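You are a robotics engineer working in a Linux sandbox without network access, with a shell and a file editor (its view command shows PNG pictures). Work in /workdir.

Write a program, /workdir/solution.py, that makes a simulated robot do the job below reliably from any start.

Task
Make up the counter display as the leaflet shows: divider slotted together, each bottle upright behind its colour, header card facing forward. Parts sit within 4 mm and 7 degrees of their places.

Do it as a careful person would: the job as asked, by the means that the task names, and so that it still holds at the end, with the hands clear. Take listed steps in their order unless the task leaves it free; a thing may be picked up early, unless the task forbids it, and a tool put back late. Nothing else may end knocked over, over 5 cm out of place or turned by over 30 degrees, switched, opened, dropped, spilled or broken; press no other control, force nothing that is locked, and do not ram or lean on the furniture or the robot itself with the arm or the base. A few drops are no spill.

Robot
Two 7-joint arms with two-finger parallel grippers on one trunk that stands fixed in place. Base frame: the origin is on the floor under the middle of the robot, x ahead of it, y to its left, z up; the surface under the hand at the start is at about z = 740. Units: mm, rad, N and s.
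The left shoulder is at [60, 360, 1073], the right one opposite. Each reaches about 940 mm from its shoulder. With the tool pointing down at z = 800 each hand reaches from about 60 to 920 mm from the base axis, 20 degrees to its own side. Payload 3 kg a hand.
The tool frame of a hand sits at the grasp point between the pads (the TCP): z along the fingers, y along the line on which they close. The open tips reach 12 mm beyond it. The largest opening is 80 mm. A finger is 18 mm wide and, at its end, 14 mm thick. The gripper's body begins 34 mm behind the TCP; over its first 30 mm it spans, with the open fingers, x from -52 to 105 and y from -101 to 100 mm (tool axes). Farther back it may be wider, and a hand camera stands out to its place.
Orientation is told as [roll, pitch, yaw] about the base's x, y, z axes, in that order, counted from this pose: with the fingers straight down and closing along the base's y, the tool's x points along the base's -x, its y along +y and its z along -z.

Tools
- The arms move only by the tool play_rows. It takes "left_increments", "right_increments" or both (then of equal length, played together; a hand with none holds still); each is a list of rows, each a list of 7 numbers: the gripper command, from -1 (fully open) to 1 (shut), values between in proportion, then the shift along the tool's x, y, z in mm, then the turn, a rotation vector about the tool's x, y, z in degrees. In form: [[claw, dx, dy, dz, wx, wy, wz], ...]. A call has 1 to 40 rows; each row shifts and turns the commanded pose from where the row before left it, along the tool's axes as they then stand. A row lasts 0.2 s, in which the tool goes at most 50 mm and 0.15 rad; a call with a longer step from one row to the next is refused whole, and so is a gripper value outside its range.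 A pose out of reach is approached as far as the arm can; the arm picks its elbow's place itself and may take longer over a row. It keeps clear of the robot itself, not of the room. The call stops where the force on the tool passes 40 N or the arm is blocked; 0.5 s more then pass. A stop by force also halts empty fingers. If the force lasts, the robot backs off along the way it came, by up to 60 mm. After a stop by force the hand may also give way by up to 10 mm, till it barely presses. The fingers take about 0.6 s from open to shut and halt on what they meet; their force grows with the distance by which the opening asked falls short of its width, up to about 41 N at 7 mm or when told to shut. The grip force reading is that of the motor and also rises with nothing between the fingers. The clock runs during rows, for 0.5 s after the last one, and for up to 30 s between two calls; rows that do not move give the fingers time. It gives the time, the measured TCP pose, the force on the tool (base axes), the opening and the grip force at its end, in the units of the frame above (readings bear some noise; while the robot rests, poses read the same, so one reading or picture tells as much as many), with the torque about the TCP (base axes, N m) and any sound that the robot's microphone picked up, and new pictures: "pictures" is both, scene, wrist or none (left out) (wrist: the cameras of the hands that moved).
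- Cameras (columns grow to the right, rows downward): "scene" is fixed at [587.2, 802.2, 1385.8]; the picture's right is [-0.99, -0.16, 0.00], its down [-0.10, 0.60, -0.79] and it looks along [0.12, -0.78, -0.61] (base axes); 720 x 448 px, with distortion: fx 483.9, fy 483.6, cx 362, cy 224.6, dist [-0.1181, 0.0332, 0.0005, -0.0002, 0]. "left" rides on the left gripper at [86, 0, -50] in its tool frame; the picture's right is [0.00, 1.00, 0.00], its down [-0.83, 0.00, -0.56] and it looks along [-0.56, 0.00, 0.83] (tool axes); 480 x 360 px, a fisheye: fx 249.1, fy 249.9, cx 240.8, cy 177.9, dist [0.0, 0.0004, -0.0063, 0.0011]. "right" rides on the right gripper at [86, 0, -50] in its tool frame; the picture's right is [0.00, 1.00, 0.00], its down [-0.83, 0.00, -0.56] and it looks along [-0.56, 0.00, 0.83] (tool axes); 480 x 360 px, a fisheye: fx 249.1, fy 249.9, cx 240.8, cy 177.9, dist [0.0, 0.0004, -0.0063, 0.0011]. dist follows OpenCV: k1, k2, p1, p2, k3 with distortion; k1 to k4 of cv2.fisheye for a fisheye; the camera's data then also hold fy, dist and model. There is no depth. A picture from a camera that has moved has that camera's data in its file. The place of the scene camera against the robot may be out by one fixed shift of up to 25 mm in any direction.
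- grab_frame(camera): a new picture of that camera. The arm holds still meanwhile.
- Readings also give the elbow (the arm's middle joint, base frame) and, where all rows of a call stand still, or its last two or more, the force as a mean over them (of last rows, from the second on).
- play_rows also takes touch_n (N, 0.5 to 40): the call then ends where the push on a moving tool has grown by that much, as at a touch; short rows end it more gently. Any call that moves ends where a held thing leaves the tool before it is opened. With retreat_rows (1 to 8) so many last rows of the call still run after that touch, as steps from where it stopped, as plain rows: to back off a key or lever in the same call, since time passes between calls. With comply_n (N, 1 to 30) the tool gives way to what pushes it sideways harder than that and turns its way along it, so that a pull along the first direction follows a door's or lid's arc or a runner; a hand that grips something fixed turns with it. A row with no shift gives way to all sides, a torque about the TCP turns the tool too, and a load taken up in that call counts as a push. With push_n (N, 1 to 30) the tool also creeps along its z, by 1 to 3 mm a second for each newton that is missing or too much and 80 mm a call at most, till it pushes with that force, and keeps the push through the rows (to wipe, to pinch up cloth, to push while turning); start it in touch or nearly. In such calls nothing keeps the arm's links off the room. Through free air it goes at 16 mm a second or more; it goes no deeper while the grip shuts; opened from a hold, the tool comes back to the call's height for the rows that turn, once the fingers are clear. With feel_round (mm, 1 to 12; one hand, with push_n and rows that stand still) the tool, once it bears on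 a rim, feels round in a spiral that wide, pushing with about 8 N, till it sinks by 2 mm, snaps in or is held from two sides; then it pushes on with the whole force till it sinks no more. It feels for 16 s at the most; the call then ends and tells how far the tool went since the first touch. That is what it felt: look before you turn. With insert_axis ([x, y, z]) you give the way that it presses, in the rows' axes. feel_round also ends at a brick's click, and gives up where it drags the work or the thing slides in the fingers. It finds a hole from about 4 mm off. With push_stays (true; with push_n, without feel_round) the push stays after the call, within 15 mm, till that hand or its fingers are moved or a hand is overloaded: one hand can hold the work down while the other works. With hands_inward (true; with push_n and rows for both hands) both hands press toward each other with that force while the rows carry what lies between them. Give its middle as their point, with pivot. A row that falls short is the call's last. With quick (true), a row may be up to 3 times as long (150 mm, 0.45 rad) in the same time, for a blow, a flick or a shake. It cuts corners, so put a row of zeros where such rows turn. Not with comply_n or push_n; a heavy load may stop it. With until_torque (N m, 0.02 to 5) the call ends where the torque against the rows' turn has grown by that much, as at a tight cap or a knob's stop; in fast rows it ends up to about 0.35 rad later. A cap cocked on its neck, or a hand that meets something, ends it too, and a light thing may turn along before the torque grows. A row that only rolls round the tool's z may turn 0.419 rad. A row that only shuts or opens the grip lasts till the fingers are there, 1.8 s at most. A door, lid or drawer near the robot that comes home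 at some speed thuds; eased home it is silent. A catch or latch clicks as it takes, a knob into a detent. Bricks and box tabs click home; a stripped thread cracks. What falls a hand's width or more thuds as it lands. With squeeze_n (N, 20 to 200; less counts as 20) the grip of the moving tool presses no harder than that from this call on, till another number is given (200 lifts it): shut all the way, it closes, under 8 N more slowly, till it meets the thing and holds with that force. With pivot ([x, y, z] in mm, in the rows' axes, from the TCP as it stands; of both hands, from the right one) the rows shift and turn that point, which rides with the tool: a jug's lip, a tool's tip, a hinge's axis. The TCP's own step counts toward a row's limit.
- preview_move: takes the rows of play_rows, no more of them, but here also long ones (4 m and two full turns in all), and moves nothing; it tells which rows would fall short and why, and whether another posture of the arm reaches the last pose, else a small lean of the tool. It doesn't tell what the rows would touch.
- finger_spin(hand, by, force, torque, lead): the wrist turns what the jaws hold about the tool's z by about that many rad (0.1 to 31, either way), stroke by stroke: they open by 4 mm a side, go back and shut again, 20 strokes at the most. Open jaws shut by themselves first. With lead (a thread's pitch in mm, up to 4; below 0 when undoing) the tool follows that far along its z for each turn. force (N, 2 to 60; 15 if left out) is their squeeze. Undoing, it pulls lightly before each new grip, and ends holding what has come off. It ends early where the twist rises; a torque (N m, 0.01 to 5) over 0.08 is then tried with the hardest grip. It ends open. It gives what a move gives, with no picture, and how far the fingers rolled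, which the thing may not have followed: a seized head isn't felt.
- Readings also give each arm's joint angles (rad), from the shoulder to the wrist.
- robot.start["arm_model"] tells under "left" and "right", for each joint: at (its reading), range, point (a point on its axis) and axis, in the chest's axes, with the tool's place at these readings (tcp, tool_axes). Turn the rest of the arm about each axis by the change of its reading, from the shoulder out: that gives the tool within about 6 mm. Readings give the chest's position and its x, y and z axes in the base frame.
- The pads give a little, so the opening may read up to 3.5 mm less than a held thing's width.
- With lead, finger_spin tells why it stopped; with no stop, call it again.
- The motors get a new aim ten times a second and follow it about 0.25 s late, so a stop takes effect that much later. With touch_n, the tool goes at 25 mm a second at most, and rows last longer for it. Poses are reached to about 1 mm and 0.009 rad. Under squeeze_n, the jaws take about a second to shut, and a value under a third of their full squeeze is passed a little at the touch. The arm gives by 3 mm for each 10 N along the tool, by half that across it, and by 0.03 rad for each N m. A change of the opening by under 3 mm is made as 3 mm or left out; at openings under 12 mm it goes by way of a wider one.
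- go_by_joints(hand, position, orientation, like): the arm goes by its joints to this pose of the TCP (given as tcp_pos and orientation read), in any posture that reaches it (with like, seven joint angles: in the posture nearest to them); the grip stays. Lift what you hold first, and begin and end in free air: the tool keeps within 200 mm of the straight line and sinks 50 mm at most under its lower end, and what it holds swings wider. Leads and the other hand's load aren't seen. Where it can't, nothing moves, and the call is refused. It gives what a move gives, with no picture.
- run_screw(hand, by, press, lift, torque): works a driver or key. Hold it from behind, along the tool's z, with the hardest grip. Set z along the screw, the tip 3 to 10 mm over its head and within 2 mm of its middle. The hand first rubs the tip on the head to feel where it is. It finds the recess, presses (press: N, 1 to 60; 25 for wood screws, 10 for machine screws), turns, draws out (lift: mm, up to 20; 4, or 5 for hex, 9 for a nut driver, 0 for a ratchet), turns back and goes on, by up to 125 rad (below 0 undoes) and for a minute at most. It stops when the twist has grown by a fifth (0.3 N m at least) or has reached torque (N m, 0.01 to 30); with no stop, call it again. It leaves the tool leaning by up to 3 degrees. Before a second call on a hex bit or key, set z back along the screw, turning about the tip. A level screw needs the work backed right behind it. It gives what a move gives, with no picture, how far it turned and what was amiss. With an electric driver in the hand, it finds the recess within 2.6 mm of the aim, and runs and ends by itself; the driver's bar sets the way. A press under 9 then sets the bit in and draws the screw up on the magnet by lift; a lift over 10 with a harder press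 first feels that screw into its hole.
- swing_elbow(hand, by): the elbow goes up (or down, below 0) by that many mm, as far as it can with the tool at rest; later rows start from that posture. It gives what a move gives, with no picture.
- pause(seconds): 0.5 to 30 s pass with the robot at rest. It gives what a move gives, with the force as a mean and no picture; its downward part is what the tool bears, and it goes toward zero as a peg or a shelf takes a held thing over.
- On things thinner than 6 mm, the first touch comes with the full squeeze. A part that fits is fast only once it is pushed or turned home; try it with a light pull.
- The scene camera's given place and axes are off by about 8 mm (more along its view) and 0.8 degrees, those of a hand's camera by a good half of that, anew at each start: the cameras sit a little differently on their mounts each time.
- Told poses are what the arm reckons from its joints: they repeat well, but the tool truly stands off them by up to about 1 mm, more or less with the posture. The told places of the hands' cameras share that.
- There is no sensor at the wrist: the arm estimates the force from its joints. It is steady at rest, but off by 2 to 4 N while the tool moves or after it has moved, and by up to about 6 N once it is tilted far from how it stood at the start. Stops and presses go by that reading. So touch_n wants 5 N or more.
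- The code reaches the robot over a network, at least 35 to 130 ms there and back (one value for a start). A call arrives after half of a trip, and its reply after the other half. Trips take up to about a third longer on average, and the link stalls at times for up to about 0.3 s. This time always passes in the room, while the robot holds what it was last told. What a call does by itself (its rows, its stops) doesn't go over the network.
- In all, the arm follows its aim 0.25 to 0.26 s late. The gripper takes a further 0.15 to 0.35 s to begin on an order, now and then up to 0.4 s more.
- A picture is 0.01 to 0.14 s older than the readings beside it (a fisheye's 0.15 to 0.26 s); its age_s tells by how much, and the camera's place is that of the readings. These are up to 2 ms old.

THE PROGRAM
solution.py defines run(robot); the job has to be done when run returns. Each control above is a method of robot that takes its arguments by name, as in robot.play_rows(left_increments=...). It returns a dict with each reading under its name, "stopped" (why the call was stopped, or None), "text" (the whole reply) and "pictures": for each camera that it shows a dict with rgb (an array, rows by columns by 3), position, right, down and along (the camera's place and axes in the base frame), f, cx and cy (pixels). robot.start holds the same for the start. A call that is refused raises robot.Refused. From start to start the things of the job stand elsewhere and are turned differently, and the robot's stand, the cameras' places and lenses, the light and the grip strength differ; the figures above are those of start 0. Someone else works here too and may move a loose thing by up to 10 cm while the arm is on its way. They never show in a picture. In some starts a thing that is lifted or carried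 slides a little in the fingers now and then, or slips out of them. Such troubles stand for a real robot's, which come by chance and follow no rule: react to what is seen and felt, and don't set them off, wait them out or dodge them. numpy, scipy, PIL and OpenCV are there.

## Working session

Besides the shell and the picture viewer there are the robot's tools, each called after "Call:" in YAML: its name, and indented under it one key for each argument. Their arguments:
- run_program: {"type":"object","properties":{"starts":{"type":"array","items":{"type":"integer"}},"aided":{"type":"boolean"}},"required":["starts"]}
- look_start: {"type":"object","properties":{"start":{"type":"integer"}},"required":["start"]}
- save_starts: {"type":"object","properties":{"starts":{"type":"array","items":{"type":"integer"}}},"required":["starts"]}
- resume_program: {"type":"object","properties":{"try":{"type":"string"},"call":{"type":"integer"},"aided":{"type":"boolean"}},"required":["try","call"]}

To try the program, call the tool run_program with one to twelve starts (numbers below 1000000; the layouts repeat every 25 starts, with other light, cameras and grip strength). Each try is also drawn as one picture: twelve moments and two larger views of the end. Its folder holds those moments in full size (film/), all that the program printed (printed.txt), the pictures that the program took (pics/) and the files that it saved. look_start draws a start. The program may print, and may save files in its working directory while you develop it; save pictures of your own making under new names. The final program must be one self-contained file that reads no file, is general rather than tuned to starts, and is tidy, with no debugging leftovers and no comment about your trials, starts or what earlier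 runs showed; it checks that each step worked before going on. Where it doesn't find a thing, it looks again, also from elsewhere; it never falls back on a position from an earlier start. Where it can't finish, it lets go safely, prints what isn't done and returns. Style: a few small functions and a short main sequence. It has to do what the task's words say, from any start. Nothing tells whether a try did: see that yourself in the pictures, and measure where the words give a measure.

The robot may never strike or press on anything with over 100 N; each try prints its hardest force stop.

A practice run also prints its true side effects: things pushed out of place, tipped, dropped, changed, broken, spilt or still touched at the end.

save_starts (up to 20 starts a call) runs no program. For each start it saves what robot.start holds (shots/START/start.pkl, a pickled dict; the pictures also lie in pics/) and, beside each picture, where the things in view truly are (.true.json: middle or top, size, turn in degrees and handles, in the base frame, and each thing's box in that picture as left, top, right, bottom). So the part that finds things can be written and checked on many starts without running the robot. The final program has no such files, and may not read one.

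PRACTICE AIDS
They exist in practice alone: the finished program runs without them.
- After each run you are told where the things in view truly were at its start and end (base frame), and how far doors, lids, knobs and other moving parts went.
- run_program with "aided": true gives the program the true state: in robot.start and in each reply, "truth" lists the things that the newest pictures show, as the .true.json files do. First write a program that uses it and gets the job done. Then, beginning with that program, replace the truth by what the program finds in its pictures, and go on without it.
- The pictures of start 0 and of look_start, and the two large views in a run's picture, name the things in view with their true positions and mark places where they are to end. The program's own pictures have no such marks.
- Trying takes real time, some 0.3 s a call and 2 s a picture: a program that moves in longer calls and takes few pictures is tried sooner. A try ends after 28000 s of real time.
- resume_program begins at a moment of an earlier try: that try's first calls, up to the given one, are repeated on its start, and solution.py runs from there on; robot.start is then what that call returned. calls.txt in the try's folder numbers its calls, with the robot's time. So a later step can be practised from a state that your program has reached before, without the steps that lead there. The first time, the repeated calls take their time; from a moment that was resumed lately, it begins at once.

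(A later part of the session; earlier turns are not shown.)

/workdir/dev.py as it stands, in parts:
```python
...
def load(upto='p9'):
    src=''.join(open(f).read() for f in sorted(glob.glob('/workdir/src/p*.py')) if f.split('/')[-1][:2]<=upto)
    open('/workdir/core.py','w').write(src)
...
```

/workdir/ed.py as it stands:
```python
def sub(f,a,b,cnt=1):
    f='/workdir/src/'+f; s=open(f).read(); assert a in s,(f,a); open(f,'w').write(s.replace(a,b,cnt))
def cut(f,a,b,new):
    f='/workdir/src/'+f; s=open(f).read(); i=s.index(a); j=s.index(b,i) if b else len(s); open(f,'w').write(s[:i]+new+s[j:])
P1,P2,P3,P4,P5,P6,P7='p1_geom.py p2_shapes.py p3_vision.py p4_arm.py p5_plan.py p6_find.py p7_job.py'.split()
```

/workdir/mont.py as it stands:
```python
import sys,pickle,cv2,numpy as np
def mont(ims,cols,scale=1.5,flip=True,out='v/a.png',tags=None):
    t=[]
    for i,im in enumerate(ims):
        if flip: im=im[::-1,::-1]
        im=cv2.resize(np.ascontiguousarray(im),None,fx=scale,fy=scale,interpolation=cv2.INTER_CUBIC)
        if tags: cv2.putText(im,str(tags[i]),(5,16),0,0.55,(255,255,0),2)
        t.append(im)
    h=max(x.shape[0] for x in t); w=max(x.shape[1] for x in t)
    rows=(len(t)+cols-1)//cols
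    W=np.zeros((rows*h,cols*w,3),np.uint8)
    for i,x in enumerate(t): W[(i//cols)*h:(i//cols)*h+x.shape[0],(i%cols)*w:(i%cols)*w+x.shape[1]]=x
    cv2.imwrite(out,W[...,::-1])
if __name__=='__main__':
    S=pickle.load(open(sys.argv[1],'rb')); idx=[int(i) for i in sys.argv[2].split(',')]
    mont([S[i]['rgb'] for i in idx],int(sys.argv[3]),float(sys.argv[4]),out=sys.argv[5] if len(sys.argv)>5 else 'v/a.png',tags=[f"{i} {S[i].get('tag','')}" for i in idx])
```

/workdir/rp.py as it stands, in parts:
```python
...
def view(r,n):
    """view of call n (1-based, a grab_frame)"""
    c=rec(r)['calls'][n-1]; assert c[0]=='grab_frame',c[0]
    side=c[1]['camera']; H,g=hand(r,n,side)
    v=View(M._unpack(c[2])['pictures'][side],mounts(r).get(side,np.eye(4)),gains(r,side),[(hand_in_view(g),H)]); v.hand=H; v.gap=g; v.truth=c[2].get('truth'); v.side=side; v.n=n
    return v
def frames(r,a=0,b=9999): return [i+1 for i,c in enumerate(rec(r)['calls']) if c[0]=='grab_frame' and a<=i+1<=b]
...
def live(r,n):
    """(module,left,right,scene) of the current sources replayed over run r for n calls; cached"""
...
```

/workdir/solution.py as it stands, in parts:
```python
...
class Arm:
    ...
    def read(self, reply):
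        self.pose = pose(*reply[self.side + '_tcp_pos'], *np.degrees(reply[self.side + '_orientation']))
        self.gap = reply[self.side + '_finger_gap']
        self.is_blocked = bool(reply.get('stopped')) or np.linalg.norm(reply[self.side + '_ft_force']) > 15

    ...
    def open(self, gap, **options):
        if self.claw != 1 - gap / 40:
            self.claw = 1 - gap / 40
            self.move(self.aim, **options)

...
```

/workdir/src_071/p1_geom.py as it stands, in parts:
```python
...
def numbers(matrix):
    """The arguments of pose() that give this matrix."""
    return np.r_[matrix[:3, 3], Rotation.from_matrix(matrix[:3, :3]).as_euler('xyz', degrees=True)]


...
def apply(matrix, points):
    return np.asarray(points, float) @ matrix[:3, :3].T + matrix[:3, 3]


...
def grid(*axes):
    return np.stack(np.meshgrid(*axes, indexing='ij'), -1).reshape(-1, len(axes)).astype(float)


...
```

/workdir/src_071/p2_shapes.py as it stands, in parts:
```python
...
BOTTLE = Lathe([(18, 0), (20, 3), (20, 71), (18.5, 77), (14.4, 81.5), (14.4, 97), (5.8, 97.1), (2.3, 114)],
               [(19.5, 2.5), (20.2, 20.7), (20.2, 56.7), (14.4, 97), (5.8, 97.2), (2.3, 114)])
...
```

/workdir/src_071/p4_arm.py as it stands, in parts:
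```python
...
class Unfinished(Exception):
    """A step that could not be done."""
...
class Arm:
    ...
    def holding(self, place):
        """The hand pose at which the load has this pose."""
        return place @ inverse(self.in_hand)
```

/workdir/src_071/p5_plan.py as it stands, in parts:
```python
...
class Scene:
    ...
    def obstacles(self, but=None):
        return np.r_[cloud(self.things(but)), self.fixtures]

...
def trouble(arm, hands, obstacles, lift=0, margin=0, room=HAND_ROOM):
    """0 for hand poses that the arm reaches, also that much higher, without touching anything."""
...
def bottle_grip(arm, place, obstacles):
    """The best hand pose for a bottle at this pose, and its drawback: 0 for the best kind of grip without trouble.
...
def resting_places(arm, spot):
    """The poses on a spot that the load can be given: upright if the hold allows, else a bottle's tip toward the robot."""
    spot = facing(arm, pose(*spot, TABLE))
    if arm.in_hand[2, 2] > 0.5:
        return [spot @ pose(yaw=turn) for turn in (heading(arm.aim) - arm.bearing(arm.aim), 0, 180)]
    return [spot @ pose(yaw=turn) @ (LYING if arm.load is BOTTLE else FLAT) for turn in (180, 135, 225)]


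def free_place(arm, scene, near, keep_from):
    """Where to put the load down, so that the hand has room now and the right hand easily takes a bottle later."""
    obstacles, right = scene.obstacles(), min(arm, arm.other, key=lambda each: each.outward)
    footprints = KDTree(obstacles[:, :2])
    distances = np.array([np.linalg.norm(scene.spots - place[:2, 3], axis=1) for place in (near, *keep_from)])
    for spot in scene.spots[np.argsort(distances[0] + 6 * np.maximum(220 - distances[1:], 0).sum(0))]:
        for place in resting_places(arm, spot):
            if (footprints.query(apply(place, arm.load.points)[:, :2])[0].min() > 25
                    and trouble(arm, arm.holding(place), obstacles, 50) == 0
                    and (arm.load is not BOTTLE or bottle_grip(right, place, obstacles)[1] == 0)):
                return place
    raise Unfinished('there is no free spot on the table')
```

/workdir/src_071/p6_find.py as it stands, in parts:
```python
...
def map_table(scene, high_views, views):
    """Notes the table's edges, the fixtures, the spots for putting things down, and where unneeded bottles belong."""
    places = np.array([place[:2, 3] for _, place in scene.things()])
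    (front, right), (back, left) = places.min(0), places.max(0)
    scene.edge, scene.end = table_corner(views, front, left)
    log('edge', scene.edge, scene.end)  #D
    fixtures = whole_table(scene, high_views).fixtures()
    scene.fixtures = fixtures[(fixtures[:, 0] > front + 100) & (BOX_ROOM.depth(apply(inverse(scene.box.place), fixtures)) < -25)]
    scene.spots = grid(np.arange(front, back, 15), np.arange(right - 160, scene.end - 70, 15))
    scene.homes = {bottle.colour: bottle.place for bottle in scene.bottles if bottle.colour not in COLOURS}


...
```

View /workdir/v/a.png

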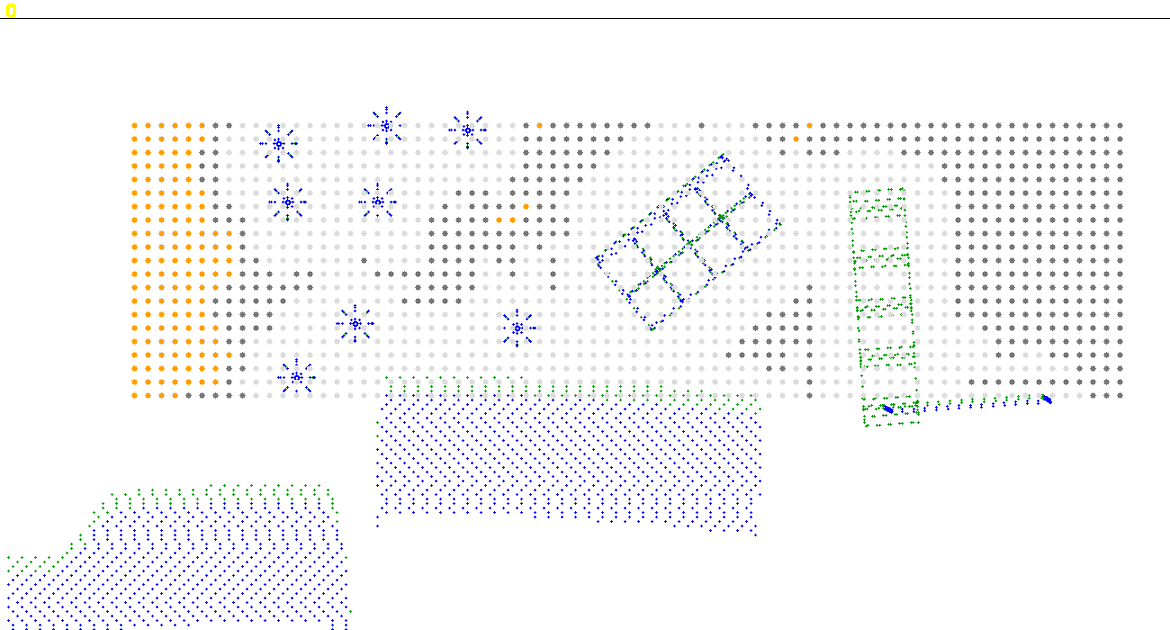

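```bash
cd /workdir && cat > e.py <<'E'
from ed import *
sub(P5,'''upright if the hold allows, else a bottle's tip toward the robot."""''','''upright if the hold allows, else lying."""''')
sub(P5,"for turn in (180, 135, 225)]","for turn in (135, 100, 60, 20, -30, 180)]")
cut(P5,"    for spot in scene.spots[np.argsort(distances[0]",None,'''    costs = distances[0] + 6 * np.maximum(220 - distances[1:], 0).sum(0)
    found, least = None, np.inf
    for index in costs.argsort():
        for place in resting_places(arm, scene.spots[index]) if costs[index] < least else ():
            if (footprints.query(apply(place, arm.load.points)[:, :2])[0].min() > 25
                    and trouble(arm, arm.holding(place), obstacles, 50) == 0):
                cost = costs[index] + (2000 * bottle_grip(right, place, obstacles)[1] if arm.load is BOTTLE else 0)
                if cost < least:
                    found, least = place, cost
    if found is None:
        raise Unfinished('there is no free spot on the table')
    return found


''')
sub(P6,"grid(np.arange(front, back, 15), np.arange(right - 160,","grid(np.arange(min(front, scene.edge + 80), back, 15), np.arange(right - 160,")
E
python e.py; cat > t76.py <<'E'
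from rp import *
import time
l,r,sc=live('071_start253',342); t=time.time()
p=free_place(r,sc,r.pose,[sc.box.place]); print(numbers(p),bottle_grip(r,p,sc.obstacles())[1],time.time()-t)
ims=[view('071_start%d'%s,frames('071_start%d'%s,15,30)[1]).rgb.clip(0,255).astype(np.uint8) for s in (252,253,255,259)]
mont(ims,2,1.2,True,'/workdir/v/a.png',[252,253,255,259])
E
python t76.py; grep -h " edge " runs/071*/log.txt | tr '\n' ';'
```

```text
[ 538.61 -478.31  760.     -8.38   90.      0.  ] 0.0 4.812320232391357
59 edge 520.00 518.50;59 edge 371.00 671.84;59 edge 323.01 617.21;59 edge 521.00 517.61;59 edge 571.74 669.00;59 edge 421.07 719.84;59 edge 323.00 618.61;59 edge 522.00 719.51;59 edge 472.00 618.21;59 edge 472.00 669.22;59 edge 371.00 569.21;59 edge 521.00 517.61;
```

View /workdir/v/a.png

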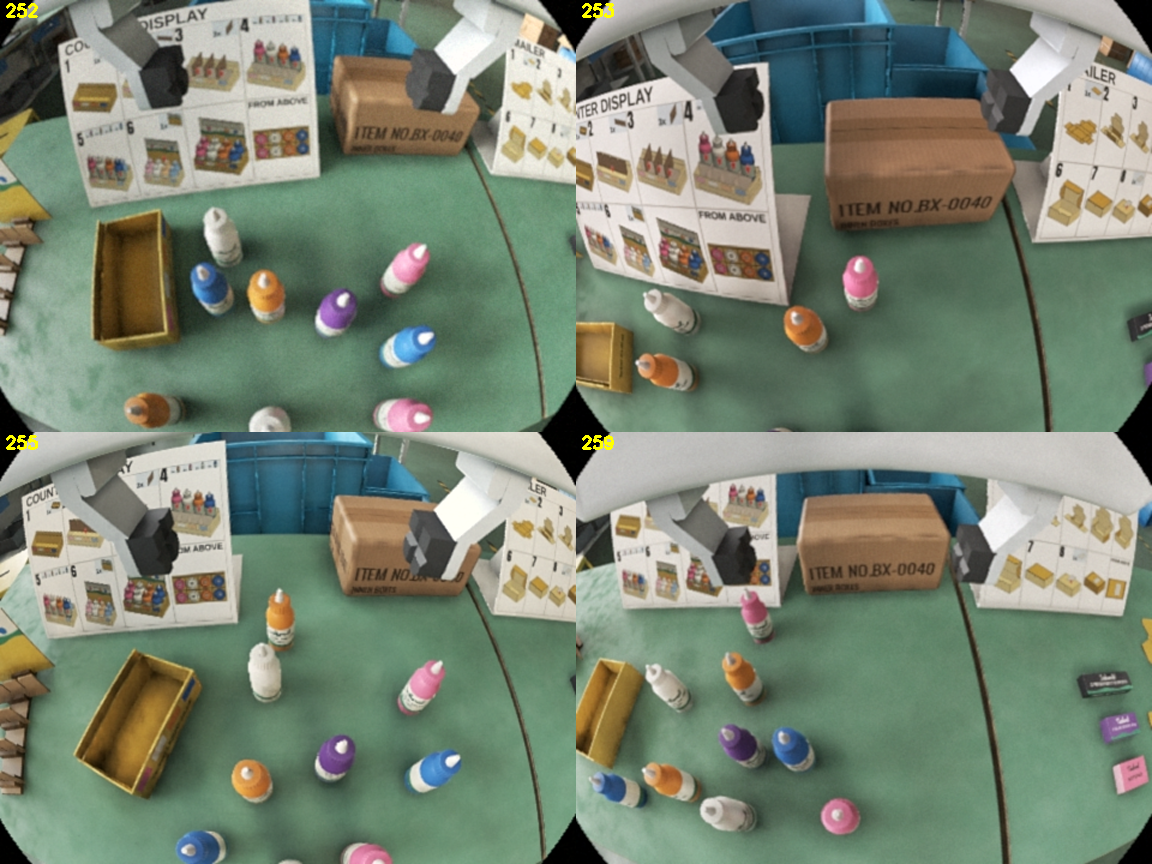

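```bash
cd /workdir && sed -i 's/np.arange(right - 160,/np.arange(right - 190,/' src/p6_find.py && cat > final.py <<'E'
import glob,re,ast,collections,sys
src=''.join(open(f).read() for f in sorted(glob.glob('/workdir/src/p*.py')))
src=''.join(l for l in src.splitlines(True) if not l.rstrip().endswith('#D'))
tree=ast.parse(src)
if 'write' in sys.argv: open('/workdir/solution.py','w').write(src)
words=collections.Counter(re.findall(r'[A-Za-z_]\w*',src))
names=set()
for n in ast.walk(tree):
    if isinstance(n,(ast.FunctionDef,ast.ClassDef)): names.add(n.name)
    if isinstance(n,ast.Name) and isinstance(n.ctx,ast.Store): names.add(n.id)
    if isinstance(n,ast.Attribute) and isinstance(n.ctx,ast.Store): names.add(n.attr)
    if isinstance(n,ast.alias): names.add(n.asname or n.name)
print('unused',[n for n in names if words[n]==1])
for f in ast.walk(tree):
    if isinstance(f,ast.FunctionDef):
        st={n.id for n in ast.walk(f) if isinstance(n,ast.Name) and isinstance(n.ctx,ast.Store)}|{a.arg for a in f.args.args}
        ld={n.id for n in ast.walk(f) if isinstance(n,ast.Name) and isinstance(n.ctx,ast.Load)}
        if st-ld-{'_','self'}: print('unused in',f.name,st-ld-{'_','self'})
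print('lines',src.count('\n'),'log' in re.findall(r'\blog\b',src))
for i,l in enumerate(src.splitlines()):
    if len(l)>120: print(len(l),l)
E
python final.py
```

```text
unused ['run', 'RIM']
lines 2209 False
123             is_rim = ((height - z0) * outward > (radius - r0) * above) != ((z1 - height) * outward > (r1 - radius) * above)
121     return [('brown', 0.5, grid(np.arange(6 - strip.half_length, strip.half_length - 5, 6), np.arange(-24, 25, 6), [3])),
122             ('clear', 0.3, border(strip.half_length + 10, 39, 0)), ('brown', -0.3, border(strip.half_length + 10, 39, 0))]
132     x = sharpest_line(views, grid(np.arange(-220, 10), np.arange(-400, 500, 15), [TABLE]).reshape(230, -1, 3) + (front, 0, 0))[0, 0]
123     """Finds a card in any pose: where the views show an even face in its colours, edges round it and other colours beyond.
121             evidence = np.dstack([np.where(colours, 0.3 + 0.7 * view.unexplained[..., None], -1), slope / (slope + 0.1)])
130         return points, np.array([np.c_[np.eye(3)[colours] * for_colour[:, None], for_edge] for colours in (0 * printed, printed)])
130                 trials[:, :3, :3] = trials[:, :3, :3] @ Rotation.from_rotvec(steps[:, 3:] / self.half_size[[2, 0, 0]]).as_matrix()
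124         middles = grid(*(np.linspace(each - radius, each + radius, 42) for each in point[:2]), TABLE + np.arange(2, 130, 9))
122             self.voices[height] = np.array([sample(view.unexplained, pixels) * view.sees(points).reshape(len(self.xs), -1)
123     """Hand poses that take the load to above the target, rising no sooner and no higher than the things in its way ask."""
124     sides = [(pose(pitch=pitch), x, z, 3) for pitch in (0, 180)] + [(pose(pitch=pitch), z - 5, x, 3) for pitch in (90, -90)]
130     return [(pose(z=z) @ turn @ pose(share * along, 0, out, yaw=yaw), 2 * out, thickness) for turn, along, out, thickness in sides
122     """The opening and the hand poses that put a finger under a card's edge and raise the card into line with the hand."""
125                           @ pose(0, -aside * rest, 12 - depth, pitch=pitch) for rest in np.linspace(1, 0, 7 if roll else 1)])
124     """The best untried way to take a card that has fallen: the opening, the hand's way, its hold and the thickness gripped.
125     goals = np.r_[grid([front], np.arange(left - 90, -300, -40), turns), grid(np.arange(front + 90, 860, 40), [left], turns)]
127     """The hand poses that can press on a lying card, the best first: upright on its middle, else aslant and nearer an edge."""
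122     """For each of these poses in the box, the hand poses that put a thing there: at the end, and tipped on the way in."""
121     """How much nearer than the hand needs it the box or the stand is, at these poses, to the points of a fallen card."""
126                 and is_clear(holder, way, obstacles) and (found := sliding_grip([arm], holder, way, np.r_[obstacles, card]))):
128             if cost < least and is_clear(scene.box, way, obstacles) and (drag := sliding_grip(free, scene.box, way, obstacles)):
123     taken aslant from its tip, since it can then be stood up at once, and else from above, leaning clear of its neighbours.
141         is_fixture = (np.linalg.norm(scene.fixtures[:, :2] - apply(place, (0, 0, 57))[:2], axis=1) < (12 if is_upright(place) else 40)).any()
129     scene.fixtures = fixtures[(fixtures[:, 0] > front + 100) & (BOX_ROOM.depth(apply(inverse(scene.box.place), fixtures)) < -25)]
122     """Looks for the box or the stand from high up, round where it was last seen, till one view is sure or three agree."""
123         erase(views[-1:], [thing for other in (scene.box, scene.stand) if other is not holder for thing in other.things()])
126         place, quality = fit(view, shape, search_edges(view, shape, expected, spans, blockers), sorted({Y, *spans}), blockers)
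121     """Looks from all round for a card that has been dropped, first from high up and then from nearer. Gives its pose."""
123             arm.travel(arm.within_reach(facing(arm, at_height(middle, height)) @ pose(yaw=turn + glance - 45) @ pose(-70)))
126     strip.place = best(fit(view, strip.shape, strip.place @ pose(yaw=turn), ON_TABLE, scene.things()) for turn in (0, 180))[0]
123     """Where the view shows a bottle round this place, upright or on its side, and how well its edges and colours match."""
134     stand_things = [(shape, base @ local) for shape, local in on_stand for base in (stand.home, stand.place, plan_stand(stand, left))]
121         remaining, place, drag = plan_box(scene, left, right, np.r_[cloud(scene.loose() + stand_things), scene.fixtures])
128         _, grip = sliding_grip([arm], stand, between(stand.place, stand.home), scene.surroundings(stand)) or (arm, RIB_GRIPS[0])
121     """Whether the held strip's top edge, which passes close by the camera, shows at full width against the dark pads."""
122     """Sets a card that has slid on its lowest corner and rolls it level about that, so that it turns between the fingers.
121     offsets = {LONG: [(-55, beside, 196)], SHORT: [(-55, 0, 126)], HEADER: [(0, 40, 125), (-60, 40, 125), (-60, 0, 125)]}
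123     as slot, and rocks it upright onto the midline before it slides into its notch. The header finds the box's raised back.
121         return [(slot, 9, 61, 4), (slot, 9, 50, 4), (-2.5, 9, 48, 4), (-2.5, 9, 43, 4), (3.5, 9, 43, 4), (3.5, 9, 43, 0),
121                 (2.5, 9, 32, 0), (2, 9, 30.3, 2.3), (3, 9, 33.7, -2.3), (2.5, 9, 32, 0), (2.5, 0, 32, 0), (2.5, 0, 3, 0)]
127     """How far the long strip's notch lies from where it is expected, as x and y of the short strip at this pose in the box."""
127     return (inverse(scene.box.place @ local) @ place @ inverse(PLACES['long strip']) @ local)[:2, 3].clip((-5, -1.5), (5, 1.5))
124         arm.go(*(eased @ pose(x, y) for x, y in ((0, 0), (2.5, 0), (-2.5, 0), (0, 0), (0, 1.5), (0, -1.5), (0, 0))), step=1)
125     """Stands the held card straight, so that it doesn't bind in its slot, and lifts it out. The stand has to stay behind."""
124     """Takes up a card that was dropped. A strip is first laid flat. A card that offers no grip is given room or dragged."""
122     """Takes a loose bottle of this colour so that it hangs straight below the hand. Any that have fallen are stood up."""
126     """Lowers the held bottle, and a little to each side if it lands on a divider. Tells whether it came down to the floor."""
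124     """Lowers the held bottle into its cell. If it has slid or is blocked, it is stood on the table to be gripped afresh."""
124     """Stands a bottle of the colour that the label asks for in this cell, unless one has dropped into it, and checks it."""
```

```bash
cd /workdir && python final.py | head -80 && wc -l src/*.py && cat final.py
```

```text
unused ['run', 'RIM']
lines 2209 False
123             is_rim = ((height - z0) * outward > (radius - r0) * above) != ((z1 - height) * outward > (r1 - radius) * above)
121     return [('brown', 0.5, grid(np.arange(6 - strip.half_length, strip.half_length - 5, 6), np.arange(-24, 25, 6), [3])),
122             ('clear', 0.3, border(strip.half_length + 10, 39, 0)), ('brown', -0.3, border(strip.half_length + 10, 39, 0))]
132     x = sharpest_line(views, grid(np.arange(-220, 10), np.arange(-400, 500, 15), [TABLE]).reshape(230, -1, 3) + (front, 0, 0))[0, 0]
123     """Finds a card in any pose: where the views show an even face in its colours, edges round it and other colours beyond.
121             evidence = np.dstack([np.where(colours, 0.3 + 0.7 * view.unexplained[..., None], -1), slope / (slope + 0.1)])
130         return points, np.array([np.c_[np.eye(3)[colours] * for_colour[:, None], for_edge] for colours in (0 * printed, printed)])
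130                 trials[:, :3, :3] = trials[:, :3, :3] @ Rotation.from_rotvec(steps[:, 3:] / self.half_size[[2, 0, 0]]).as_matrix()
124         middles = grid(*(np.linspace(each - radius, each + radius, 42) for each in point[:2]), TABLE + np.arange(2, 130, 9))
122             self.voices[height] = np.array([sample(view.unexplained, pixels) * view.sees(points).reshape(len(self.xs), -1)
123     """Hand poses that take the load to above the target, rising no sooner and no higher than the things in its way ask."""
124     sides = [(pose(pitch=pitch), x, z, 3) for pitch in (0, 180)] + [(pose(pitch=pitch), z - 5, x, 3) for pitch in (90, -90)]
130     return [(pose(z=z) @ turn @ pose(share * along, 0, out, yaw=yaw), 2 * out, thickness) for turn, along, out, thickness in sides
122     """The opening and the hand poses that put a finger under a card's edge and raise the card into line with the hand."""
125                           @ pose(0, -aside * rest, 12 - depth, pitch=pitch) for rest in np.linspace(1, 0, 7 if roll else 1)])
124     """The best untried way to take a card that has fallen: the opening, the hand's way, its hold and the thickness gripped.
125     goals = np.r_[grid([front], np.arange(left - 90, -300, -40), turns), grid(np.arange(front + 90, 860, 40), [left], turns)]
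127     """The hand poses that can press on a lying card, the best first: upright on its middle, else aslant and nearer an edge."""
122     """For each of these poses in the box, the hand poses that put a thing there: at the end, and tipped on the way in."""
121     """How much nearer than the hand needs it the box or the stand is, at these poses, to the points of a fallen card."""
126                 and is_clear(holder, way, obstacles) and (found := sliding_grip([arm], holder, way, np.r_[obstacles, card]))):
128             if cost < least and is_clear(scene.box, way, obstacles) and (drag := sliding_grip(free, scene.box, way, obstacles)):
123     taken aslant from its tip, since it can then be stood up at once, and else from above, leaning clear of its neighbours.
141         is_fixture = (np.linalg.norm(scene.fixtures[:, :2] - apply(place, (0, 0, 57))[:2], axis=1) < (12 if is_upright(place) else 40)).any()
129     scene.fixtures = fixtures[(fixtures[:, 0] > front + 100) & (BOX_ROOM.depth(apply(inverse(scene.box.place), fixtures)) < -25)]
122     """Looks for the box or the stand from high up, round where it was last seen, till one view is sure or three agree."""
123         erase(views[-1:], [thing for other in (scene.box, scene.stand) if other is not holder for thing in other.things()])
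126         place, quality = fit(view, shape, search_edges(view, shape, expected, spans, blockers), sorted({Y, *spans}), blockers)
121     """Looks from all round for a card that has been dropped, first from high up and then from nearer. Gives its pose."""
123             arm.travel(arm.within_reach(facing(arm, at_height(middle, height)) @ pose(yaw=turn + glance - 45) @ pose(-70)))
126     strip.place = best(fit(view, strip.shape, strip.place @ pose(yaw=turn), ON_TABLE, scene.things()) for turn in (0, 180))[0]
123     """Where the view shows a bottle round this place, upright or on its side, and how well its edges and colours match."""
134     stand_things = [(shape, base @ local) for shape, local in on_stand for base in (stand.home, stand.place, plan_stand(stand, left))]
121         remaining, place, drag = plan_box(scene, left, right, np.r_[cloud(scene.loose() + stand_things), scene.fixtures])
128         _, grip = sliding_grip([arm], stand, between(stand.place, stand.home), scene.surroundings(stand)) or (arm, RIB_GRIPS[0])
121     """Whether the held strip's top edge, which passes close by the camera, shows at full width against the dark pads."""
122     """Sets a card that has slid on its lowest corner and rolls it level about that, so that it turns between the fingers.
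121     offsets = {LONG: [(-55, beside, 196)], SHORT: [(-55, 0, 126)], HEADER: [(0, 40, 125), (-60, 40, 125), (-60, 0, 125)]}
123     as slot, and rocks it upright onto the midline before it slides into its notch. The header finds the box's raised back.
121         return [(slot, 9, 61, 4), (slot, 9, 50, 4), (-2.5, 9, 48, 4), (-2.5, 9, 43, 4), (3.5, 9, 43, 4), (3.5, 9, 43, 0),
121                 (2.5, 9, 32, 0), (2, 9, 30.3, 2.3), (3, 9, 33.7, -2.3), (2.5, 9, 32, 0), (2.5, 0, 32, 0), (2.5, 0, 3, 0)]
127     """How far the long strip's notch lies from where it is expected, as x and y of the short strip at this pose in the box."""
127     return (inverse(scene.box.place @ local) @ place @ inverse(PLACES['long strip']) @ local)[:2, 3].clip((-5, -1.5), (5, 1.5))
124         arm.go(*(eased @ pose(x, y) for x, y in ((0, 0), (2.5, 0), (-2.5, 0), (0, 0), (0, 1.5), (0, -1.5), (0, 0))), step=1)
125     """Stands the held card straight, so that it doesn't bind in its slot, and lifts it out. The stand has to stay behind."""
124     """Takes up a card that was dropped. A strip is first laid flat. A card that offers no grip is given room or dragged."""
122     """Takes a loose bottle of this colour so that it hangs straight below the hand. Any that have fallen are stood up."""
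126     """Lowers the held bottle, and a little to each side if it lands on a divider. Tells whether it came down to the floor."""
124     """Lowers the held bottle into its cell. If it has slid or is blocked, it is stood on the table to be gripped afresh."""
124     """Stands a bottle of the colour that the label asks for in this cell, unless one has dropped into it, and checks it."""
   159 src/p1_geom.py
   110 src/p2_shapes.py
   336 src/p3_vision.py
   187 src/p4_arm.py
   415 src/p5_plan.py
   315 src/p6_find.py
   725 src/p7_job.py
  2247 total
import glob,re,ast,collections,sys
src=''.join(open(f).read() for f in sorted(glob.glob('/workdir/src/p*.py')))
src=''.join(l for l in src.splitlines(True) if not l.rstrip().endswith('#D'))
tree=ast.parse(src)
if 'write' in sys.argv: open('/workdir/solution.py','w').write(src)
words=collections.Counter(re.findall(r'[A-Za-z_]\w*',src))
names=set()
for n in ast.walk(tree):
    if isinstance(n,(ast.FunctionDef,ast.ClassDef)): names.add(n.name)
    if isinstance(n,ast.Name) and isinstance(n.ctx,ast.Store): names.add(n.id)
    if isinstance(n,ast.Attribute) and isinstance(n.ctx,ast.Store): names.add(n.attr)
    if isinstance(n,ast.alias): names.add(n.asname or n.name)
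print('unused',[n for n in names if words[n]==1])
for f in ast.walk(tree):
    if isinstance(f,ast.FunctionDef):
        st={n.id for n in ast.walk(f) if isinstance(n,ast.Name) and isinstance(n.ctx,ast.Store)}|{a.arg for a in f.args.args}
        ld={n.id for n in ast.walk(f) if isinstance(n,ast.Name) and isinstance(n.ctx,ast.Load)}
        if st-ld-{'_','self'}: print('unused in',f.name,st-ld-{'_','self'})
print('lines',src.count('\n'),'log' in re.findall(r'\blog\b',src))
for i,l in enumerate(src.splitlines()):
    if len(l)>120: print(len(l),l)
```

```bash
cd /workdir && cat src/p1_geom.py src/p2_shapes.py
```

```text
"""Makes up the counter display: divider, bottles behind their colours, header card.

Lengths are in mm and angles in degrees. Poses are 4 x 4 matrices. A hand's frame sits at its TCP
with z up along the wrist, y along the closing line and the camera on its -x side. A thing's frame
sits at the middle of its underside, with x along its length and its front toward -y.
"""
import contextlib
import functools
import itertools

import cv2
import numpy as np
from scipy.ndimage import maximum_filter1d, minimum_filter1d, uniform_filter1d
from scipy.optimize import least_squares
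from scipy.spatial import KDTree
from scipy.spatial.transform import Rotation

TABLE = 740.0
X, Y, Z, ROLL, PITCH, YAW = range(6)
ON_TABLE = (X, Y, YAW)


# ---------------------------------------------------------------- geometry

def pose(x=0.0, y=0.0, z=0.0, roll=0.0, pitch=0.0, yaw=0.0):
    matrix = np.eye(4)
    matrix[:3, :3] = Rotation.from_euler('xyz', [roll, pitch, yaw], degrees=True).as_matrix()
    matrix[:3, 3] = x, y, z
    return matrix


def numbers(matrix):
    """The arguments of pose() that give this matrix."""
    return np.r_[matrix[:3, 3], Rotation.from_matrix(matrix[:3, :3]).as_euler('xyz', degrees=True)]


def inverse(matrix):
    return np.linalg.inv(matrix)


def apply(matrix, points):
    return np.asarray(points, float) @ matrix[:3, :3].T + matrix[:3, 3]


def wrap(angle):
    return (angle + 180) % 360 - 180


def heading(matrix):
    """How far a pose, or each of several, is turned about the vertical, apart from its lean."""
    return np.degrees(np.arctan2(matrix[..., 1, 0] - matrix[..., 0, 1], matrix[..., 0, 0] + matrix[..., 1, 1]))


def is_upright(matrix):
    return matrix[2, 2] > 0.998


def apart(first, second):
    return np.linalg.norm((first - second)[:3, 3])


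def at_height(matrix, height):
    return pose(z=height - matrix[2, 3]) @ matrix


def grid(*axes):
    return np.stack(np.meshgrid(*axes, indexing='ij'), -1).reshape(-1, len(axes)).astype(float)


def ring(radius, height, count=12):
    angles = np.arange(count) * 2 * np.pi / count
    return np.c_[radius * np.cos(angles), radius * np.sin(angles), np.full(count, height)]


class Blocks:
    """A rigid shape made of blocks, each given as (x0, x1, y0, y1, z0, z1)."""

    def __init__(self, *blocks):
        limits = np.array(blocks, float).reshape(-1, 3, 2)
        self.low, self.high = limits.min(2), limits.max(2)
        self.points, self.tangents = self._edges()
        self.half_length, _, self.height = self.high.max(0)

    def _edges(self, spacing=2.5):
        points, tangents = [], []
        for low, high, axis in ((*block, axis) for block in zip(self.low, self.high) for axis in range(3)):
            count = max(int((high[axis] - low[axis]) / spacing), 3)
            along = low[axis] + (np.arange(count) + 0.5) * (high[axis] - low[axis]) / count
            across = [k for k in range(3) if k != axis]
            nudges = np.insert(grid([-0.1, 0.1], [-0.1, 0.1]), axis, 0, 1)
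            for corner in grid(*zip(low[across], high[across])):
                line = np.insert(np.tile(corner, (count, 1)), axis, along, 1)
                is_crease = sum(self.depth(line + nudge) > 0 for nudge in nudges) % 2 == 1
                points.append(line[is_crease])
                tangents.append(np.tile(np.eye(3)[axis], (is_crease.sum(), 1)))
        return np.concatenate(points), np.concatenate(tangents)

    def filling(self, spacing=7):
        """Points all through the shape."""
        return np.concatenate([grid(*(np.linspace(a, b, int((b - a) / spacing) + 2) for a, b in zip(low, high)))
                               for low, high in zip(self.low, self.high)])

    def depth(self, points):
        """How far each point lies inside the shape (below 0: outside)."""
        return np.minimum(points[..., None, :] - self.low, self.high - points[..., None, :]).min(-1).max(-1)

    def hides(self, eye, points, margin=-0.1):
        rays = (points - eye)[:, None, :] + 1e-9
        first, second = (self.low - margin - eye) / rays, (self.high + margin - eye) / rays
        enter, leave = np.minimum(first, second).max(2), np.maximum(first, second).min(2)
        return ((enter < leave) & (enter < 1) & (leave > 0)).any(1)

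    def outline(self, eye):
        seen = ~self.hides(eye, self.points)
        return self.points[seen], self.tangents[seen]


class Lathe:
    """A round shape given by its profile of (radius, height) and the circles that show on it."""

    def __init__(self, profile, circles):
        self.profile = np.array(profile, float)
        self.circles = circles
        self.points = np.concatenate([ring(radius, height, 8) for radius, height in self.profile])

    def hides(self, eye, points, margin=-0.3):
        heights = np.arange(0.5, self.profile[-1, 1], 1.5)
        radii = np.interp(heights, self.profile[:, 1], self.profile[:, 0]) + margin
        rays = points - eye
        share = (heights - eye[2]) / (rays[:, 2:] + 1e-9)
        off_axis = np.hypot(eye[0] + share * rays[:, :1], eye[1] + share * rays[:, 1:2])
        return ((off_axis < radii) & (share > 0) & (share < 1)).any(1)

    def outline(self, eye):
        points, tangents = [], []
        bearing, distance = np.arctan2(eye[1], eye[0]), np.hypot(eye[0], eye[1])
        for (r0, z0), (r1, z1) in zip(self.profile, self.profile[1:]):
            share = np.arange(1, z1 - z0 - 0.5, 1.5)[:, None] / max(z1 - z0, 1)
            cosine = (r0 + (r1 - r0) / max(z1 - z0, 1) * (eye[2] - z0)) / distance
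            for side in (-1, 1) if abs(cosine) < 1 else ():
                angle = bearing + side * np.arccos(cosine)
                foot, top = (np.array([r * np.cos(angle), r * np.sin(angle), z]) for r, z in ((r0, z0), (r1, z1)))
                points.append(foot + share * (top - foot))
                tangents.append(np.tile((top - foot) / np.linalg.norm(top - foot), (len(share), 1)))
        for index, (radius, height) in enumerate(self.profile[:-1]):
            circle = ring(radius, height, int(4 * radius))
            outward, above = circle[:, :2] @ eye[:2] / radius - radius, eye[2] - height
            (r0, z0), (r1, z1) = self.profile[index - 1] if index else (0, 0), self.profile[index + 1]
            is_rim = ((height - z0) * outward > (radius - r0) * above) != ((z1 - height) * outward > (r1 - radius) * above)
            points.append(circle[is_rim & (height > 70)])
            tangents.append(np.cross([0, 0, 1 / radius], points[-1]))
        for radius, height in self.circles:
            points.append(ring(radius, height, int(4 * radius)))
            tangents.append(np.cross([0, 0, 1 / radius], points[-1]))
        points, tangents = np.concatenate(points), np.concatenate(tangents)
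        seen = ~self.hides(eye, points)
        return points[seen], tangents[seen]


# ---------------------------------------------------------------- the things and the hand

BOX = Blocks((-92.5, 92.5, -50.5, 50.5, 0, 4), (-92.5, 92.5, -50.5, -47.5, 0, 50), (-92.5, 92.5, 40.5, 43.5, 0, 50),
             (-92.5, -89.5, -50.5, 50.5, 0, 50), (89.5, 92.5, -50.5, 50.5, 0, 50), (-89.5, 89.5, 47.5, 50.5, 0, 62))
FLOOR, RIM, MIDLINE, PITCH_OF_CELLS, POCKET = 4.0, 50.0, -3.5, 45.3, 45.5
COLUMNS = PITCH_OF_CELLS * np.array([-1.5, -0.5, 0.5, 1.5])
ROWS = MIDLINE + 22.75, MIDLINE - 22.75

SLOTS = -110, -55, 0, 55, 110
STAND = Blocks((-30, 30, -130, 130, 0, 8),
               *((-30, 30, y + side * 1.8, y + side * 9.5, 8, 24) for y in SLOTS for side in (-1, 1)))
SHORT = Blocks((-43, 43, -1.5, 1.5, 29, 58), (-43, -2, -1.5, 1.5, 0, 58), (2, 43, -1.5, 1.5, 0, 58))
LONG = Blocks((-88.5, 88.5, -1.5, 1.5, 0, 29),
              *((x0, x1, -1.5, 1.5, 0, 58) for x0, x1 in ((-88.5, -47.3), (-43.3, -2), (2, 43.3), (47.3, 88.5))))
HEADER = Blocks((-88.5, 88.5, -1.5, 1.5, 0, 170))
BOTTLE = Lathe([(18, 0), (20, 3), (20, 71), (18.5, 77), (14.4, 81.5), (14.4, 97), (5.8, 97.1), (2.3, 114)],
               [(19.5, 2.5), (20.2, 20.7), (20.2, 56.7), (14.4, 97), (5.8, 97.2), (2.3, 114)])
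COLOURS = 'pink', 'white', 'orange', 'blue'
BOTTLE_COLOURS = *COLOURS, 'purple'

# Where each part stands in the stand, where it belongs in the box, and where the hand holds it.
# Cards are held deep between the fingers, so that they aren't lost if they slide.
CARDS = {'short strip 1': SHORT, 'short strip 2': SHORT, 'short strip 3': SHORT, 'long strip': LONG, 'header': HEADER}
PLACES = {'long strip': pose(0, MIDLINE, FLOOR), 'header': pose(0, POCKET, FLOOR),
          'short strip 1': pose(0, MIDLINE, FLOOR, yaw=90),
          'short strip 2': pose(-PITCH_OF_CELLS, MIDLINE, FLOOR, yaw=90),
          'short strip 3': pose(PITCH_OF_CELLS, MIDLINE, FLOOR, yaw=90)}
GRIPS = {SHORT: pose(21, 0, 32), LONG: pose(56, 0, 32), HEADER: pose(-40, 0, 143), BOTTLE: pose(0, 0, 93.5)}
NOZZLE_GRIP = pose(0, 0, 110)

# A bottle on its side and a strip laid flat, in a frame on the table under their middle.
LYING, FLAT = pose(-57, 0, 20, pitch=90), pose(0, 29, 1.5, roll=90)

# The header stands too close behind the long strip for the hand. Slid aside, it rests with one corner on the table.
HEADER_ASIDE = pose(-30, SLOTS[4], 8, pitch=-3.3) @ pose(-50)

# Where the box is gripped to be slid, by a wall, and where the stand is, by the ribs of a slot.
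WALL_GRIPS = [pose(x, y, z, yaw=yaw + turn) for turn in (0, 180) for x, y, z, yaw in (
    *((x, -49, 47, 0) for x in COLUMNS[[1, 2, 0, 3]]), *((x, y, 47, 90) for x in (-91, 91) for y in ROWS),
    *((x, 49, 63, 0) for x in COLUMNS))]
RIB_GRIPS = [pose(0, y, 32.5, yaw=turn) for turn in (0, 180) for y in sorted(SLOTS, key=abs)]

# The room that a hand needs on its way down, and the room that the box and the stand need while they are slid.
HAND_ROOM = Blocks((-32, 32, -112, 112, 31, 400), (-44, 44, -112, 112, 42, 400), (0, 63, -34, 34, 42, 400),
                   (-116, 0, -31, 31, 30, 400), (-19, 19, -48, 48, -14, 400))
BOX_ROOM = Blocks((-104, 104, -62, 62, -200, 400))
STAND_ROOM = Blocks((-52, 52, -140, 140, -200, 400), (-180, 0, 98, 122, -200, 400))

# The room that a load needs on its way, also if it slides between the fingers and a card swings down.
LOAD_ROOMS = {SHORT: Blocks((-75, 75, -18, 18, -62, 70)), LONG: Blocks((-115, 125, -18, 18, -136, 70)),
              HEADER: Blocks((-175, 130, -18, 18, -69, 180)), BOTTLE: Blocks((-44, 44, -34, 34, -20, 120))}


def hand_in_view(gap):
    """What a hand's own camera sees of it at this opening: the palm and the fingers."""
    half = gap / 2
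    fingers = [(-width, width, side * half, side * (half + thick), low, high) for side in (-1, 1)
               for width, thick, low, high in ((10, 16, -12, 8), (11, 22, 8, 16), (12, 30, 16, 34))]
    return Blocks((-20, 20, -101, 101, 34, 105), *fingers)


@functools.cache
def close_room(gap, inner):
    """The least room that a hand needs at this opening, but for a space of the inner width between its fingers."""
    fingers = [(-width, width, side * inner / 2, side * (gap / 2 + thick), low, 34) for side in (-1, 1)
               for width, thick, low in ((11, 16, -13), (13, 23, 8), (14, 31, 16))]
    return Blocks((-30, 30, -104, 104, 32, 250), (-42, 42, -104, 104, 44, 250), (-112, 58, -31, 31, 32, 250), *fingers)


def border(half_length, half_width, height):
    return np.r_[grid(np.arange(-half_length, half_length + 1, 8), [-half_width, half_width], [height]),
                 grid([-half_length, half_length], np.arange(-half_width, half_width + 1, 8), [height])]


# Colour patterns: (colour, weight, points at one height). A point is 'clear' if any view shows the table through it.
BOX_PATTERN = [*(('yellow', 0.5, grid(np.arange(-84, 85, 8), np.arange(-42, 43, 7), [z])) for z in (5, 45)),
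               *(('yellow', -0.5, border(104, 62, z)) for z in (5, 45))]
STAND_PATTERN = [('brown', 0.25, grid(np.arange(-24, 25, 8), np.arange(-124, 101, 8), [5])),
                 ('clear', 0.25, border(46, 146, 0)), ('brown', -0.15, border(42, 142, 5)),
                 ('brown', 0.1, grid(np.arange(-36, 37, 8), SLOTS[:3], [55])),
                 ('brown', -0.25, grid(np.arange(-36, 37, 8), SLOTS[:3], [130])),
                 ('brown', 0.08, grid(np.arange(-80, 81, 8), SLOTS[3:4], [55])),
                 ('yellow', 0.25, grid(np.arange(-80, 81, 8), SLOTS[4:], [75])),
                 ('white', 0.08, grid(np.arange(-80, 81, 8), SLOTS[4:], [160]))]


def standing_pattern(colour):
    return [(colour, 0.5, ring(13, 66)), (colour, 0.4, ring(9, 88)), ('white', 0.1, ring(2, 104)),
            ('table', -0.5, ring(10, 6)), ('clear', -0.3, ring(7, 76)), (colour, -0.3, ring(30, 66, 24)),
            ('clear', 0.2, ring(32, 0, 24)), ('clear', 0.4, ring(30, 66, 24))]


def lying_pattern(colour):
    def stripe(start, end):
        return grid(np.arange(start, end, 5), [-7, 0, 7], [26])

    def sides(margin):
        heights = np.r_[3, 9, 15, np.arange(33, 115 if margin > 0 else 97, 4)]
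        radii = np.interp(heights, *BOTTLE.profile.T[::-1]) + margin
        return np.c_[np.tile(heights - 57, 2), np.r_[radii, -radii], np.full(2 * len(heights), 20)]

    around = np.r_[sides(7), grid([-67], np.arange(-16, 17, 4), [20])]
    return [(colour, 0.25, stripe(-52, -41)), ('white', 0.2, stripe(-22, -6)), (colour, 0.5, stripe(6, 37)),
            ('table', -0.6, sides(-4)), ('clear', -0.2, sides(-9)), (colour, -0.3, around), ('clear', 0.55, around)]


def flat_pattern(strip):
    return [('brown', 0.5, grid(np.arange(6 - strip.half_length, strip.half_length - 5, 6), np.arange(-24, 25, 6), [3])),
            ('clear', 0.3, border(strip.half_length + 10, 39, 0)), ('brown', -0.3, border(strip.half_length + 10, 39, 0))]
```

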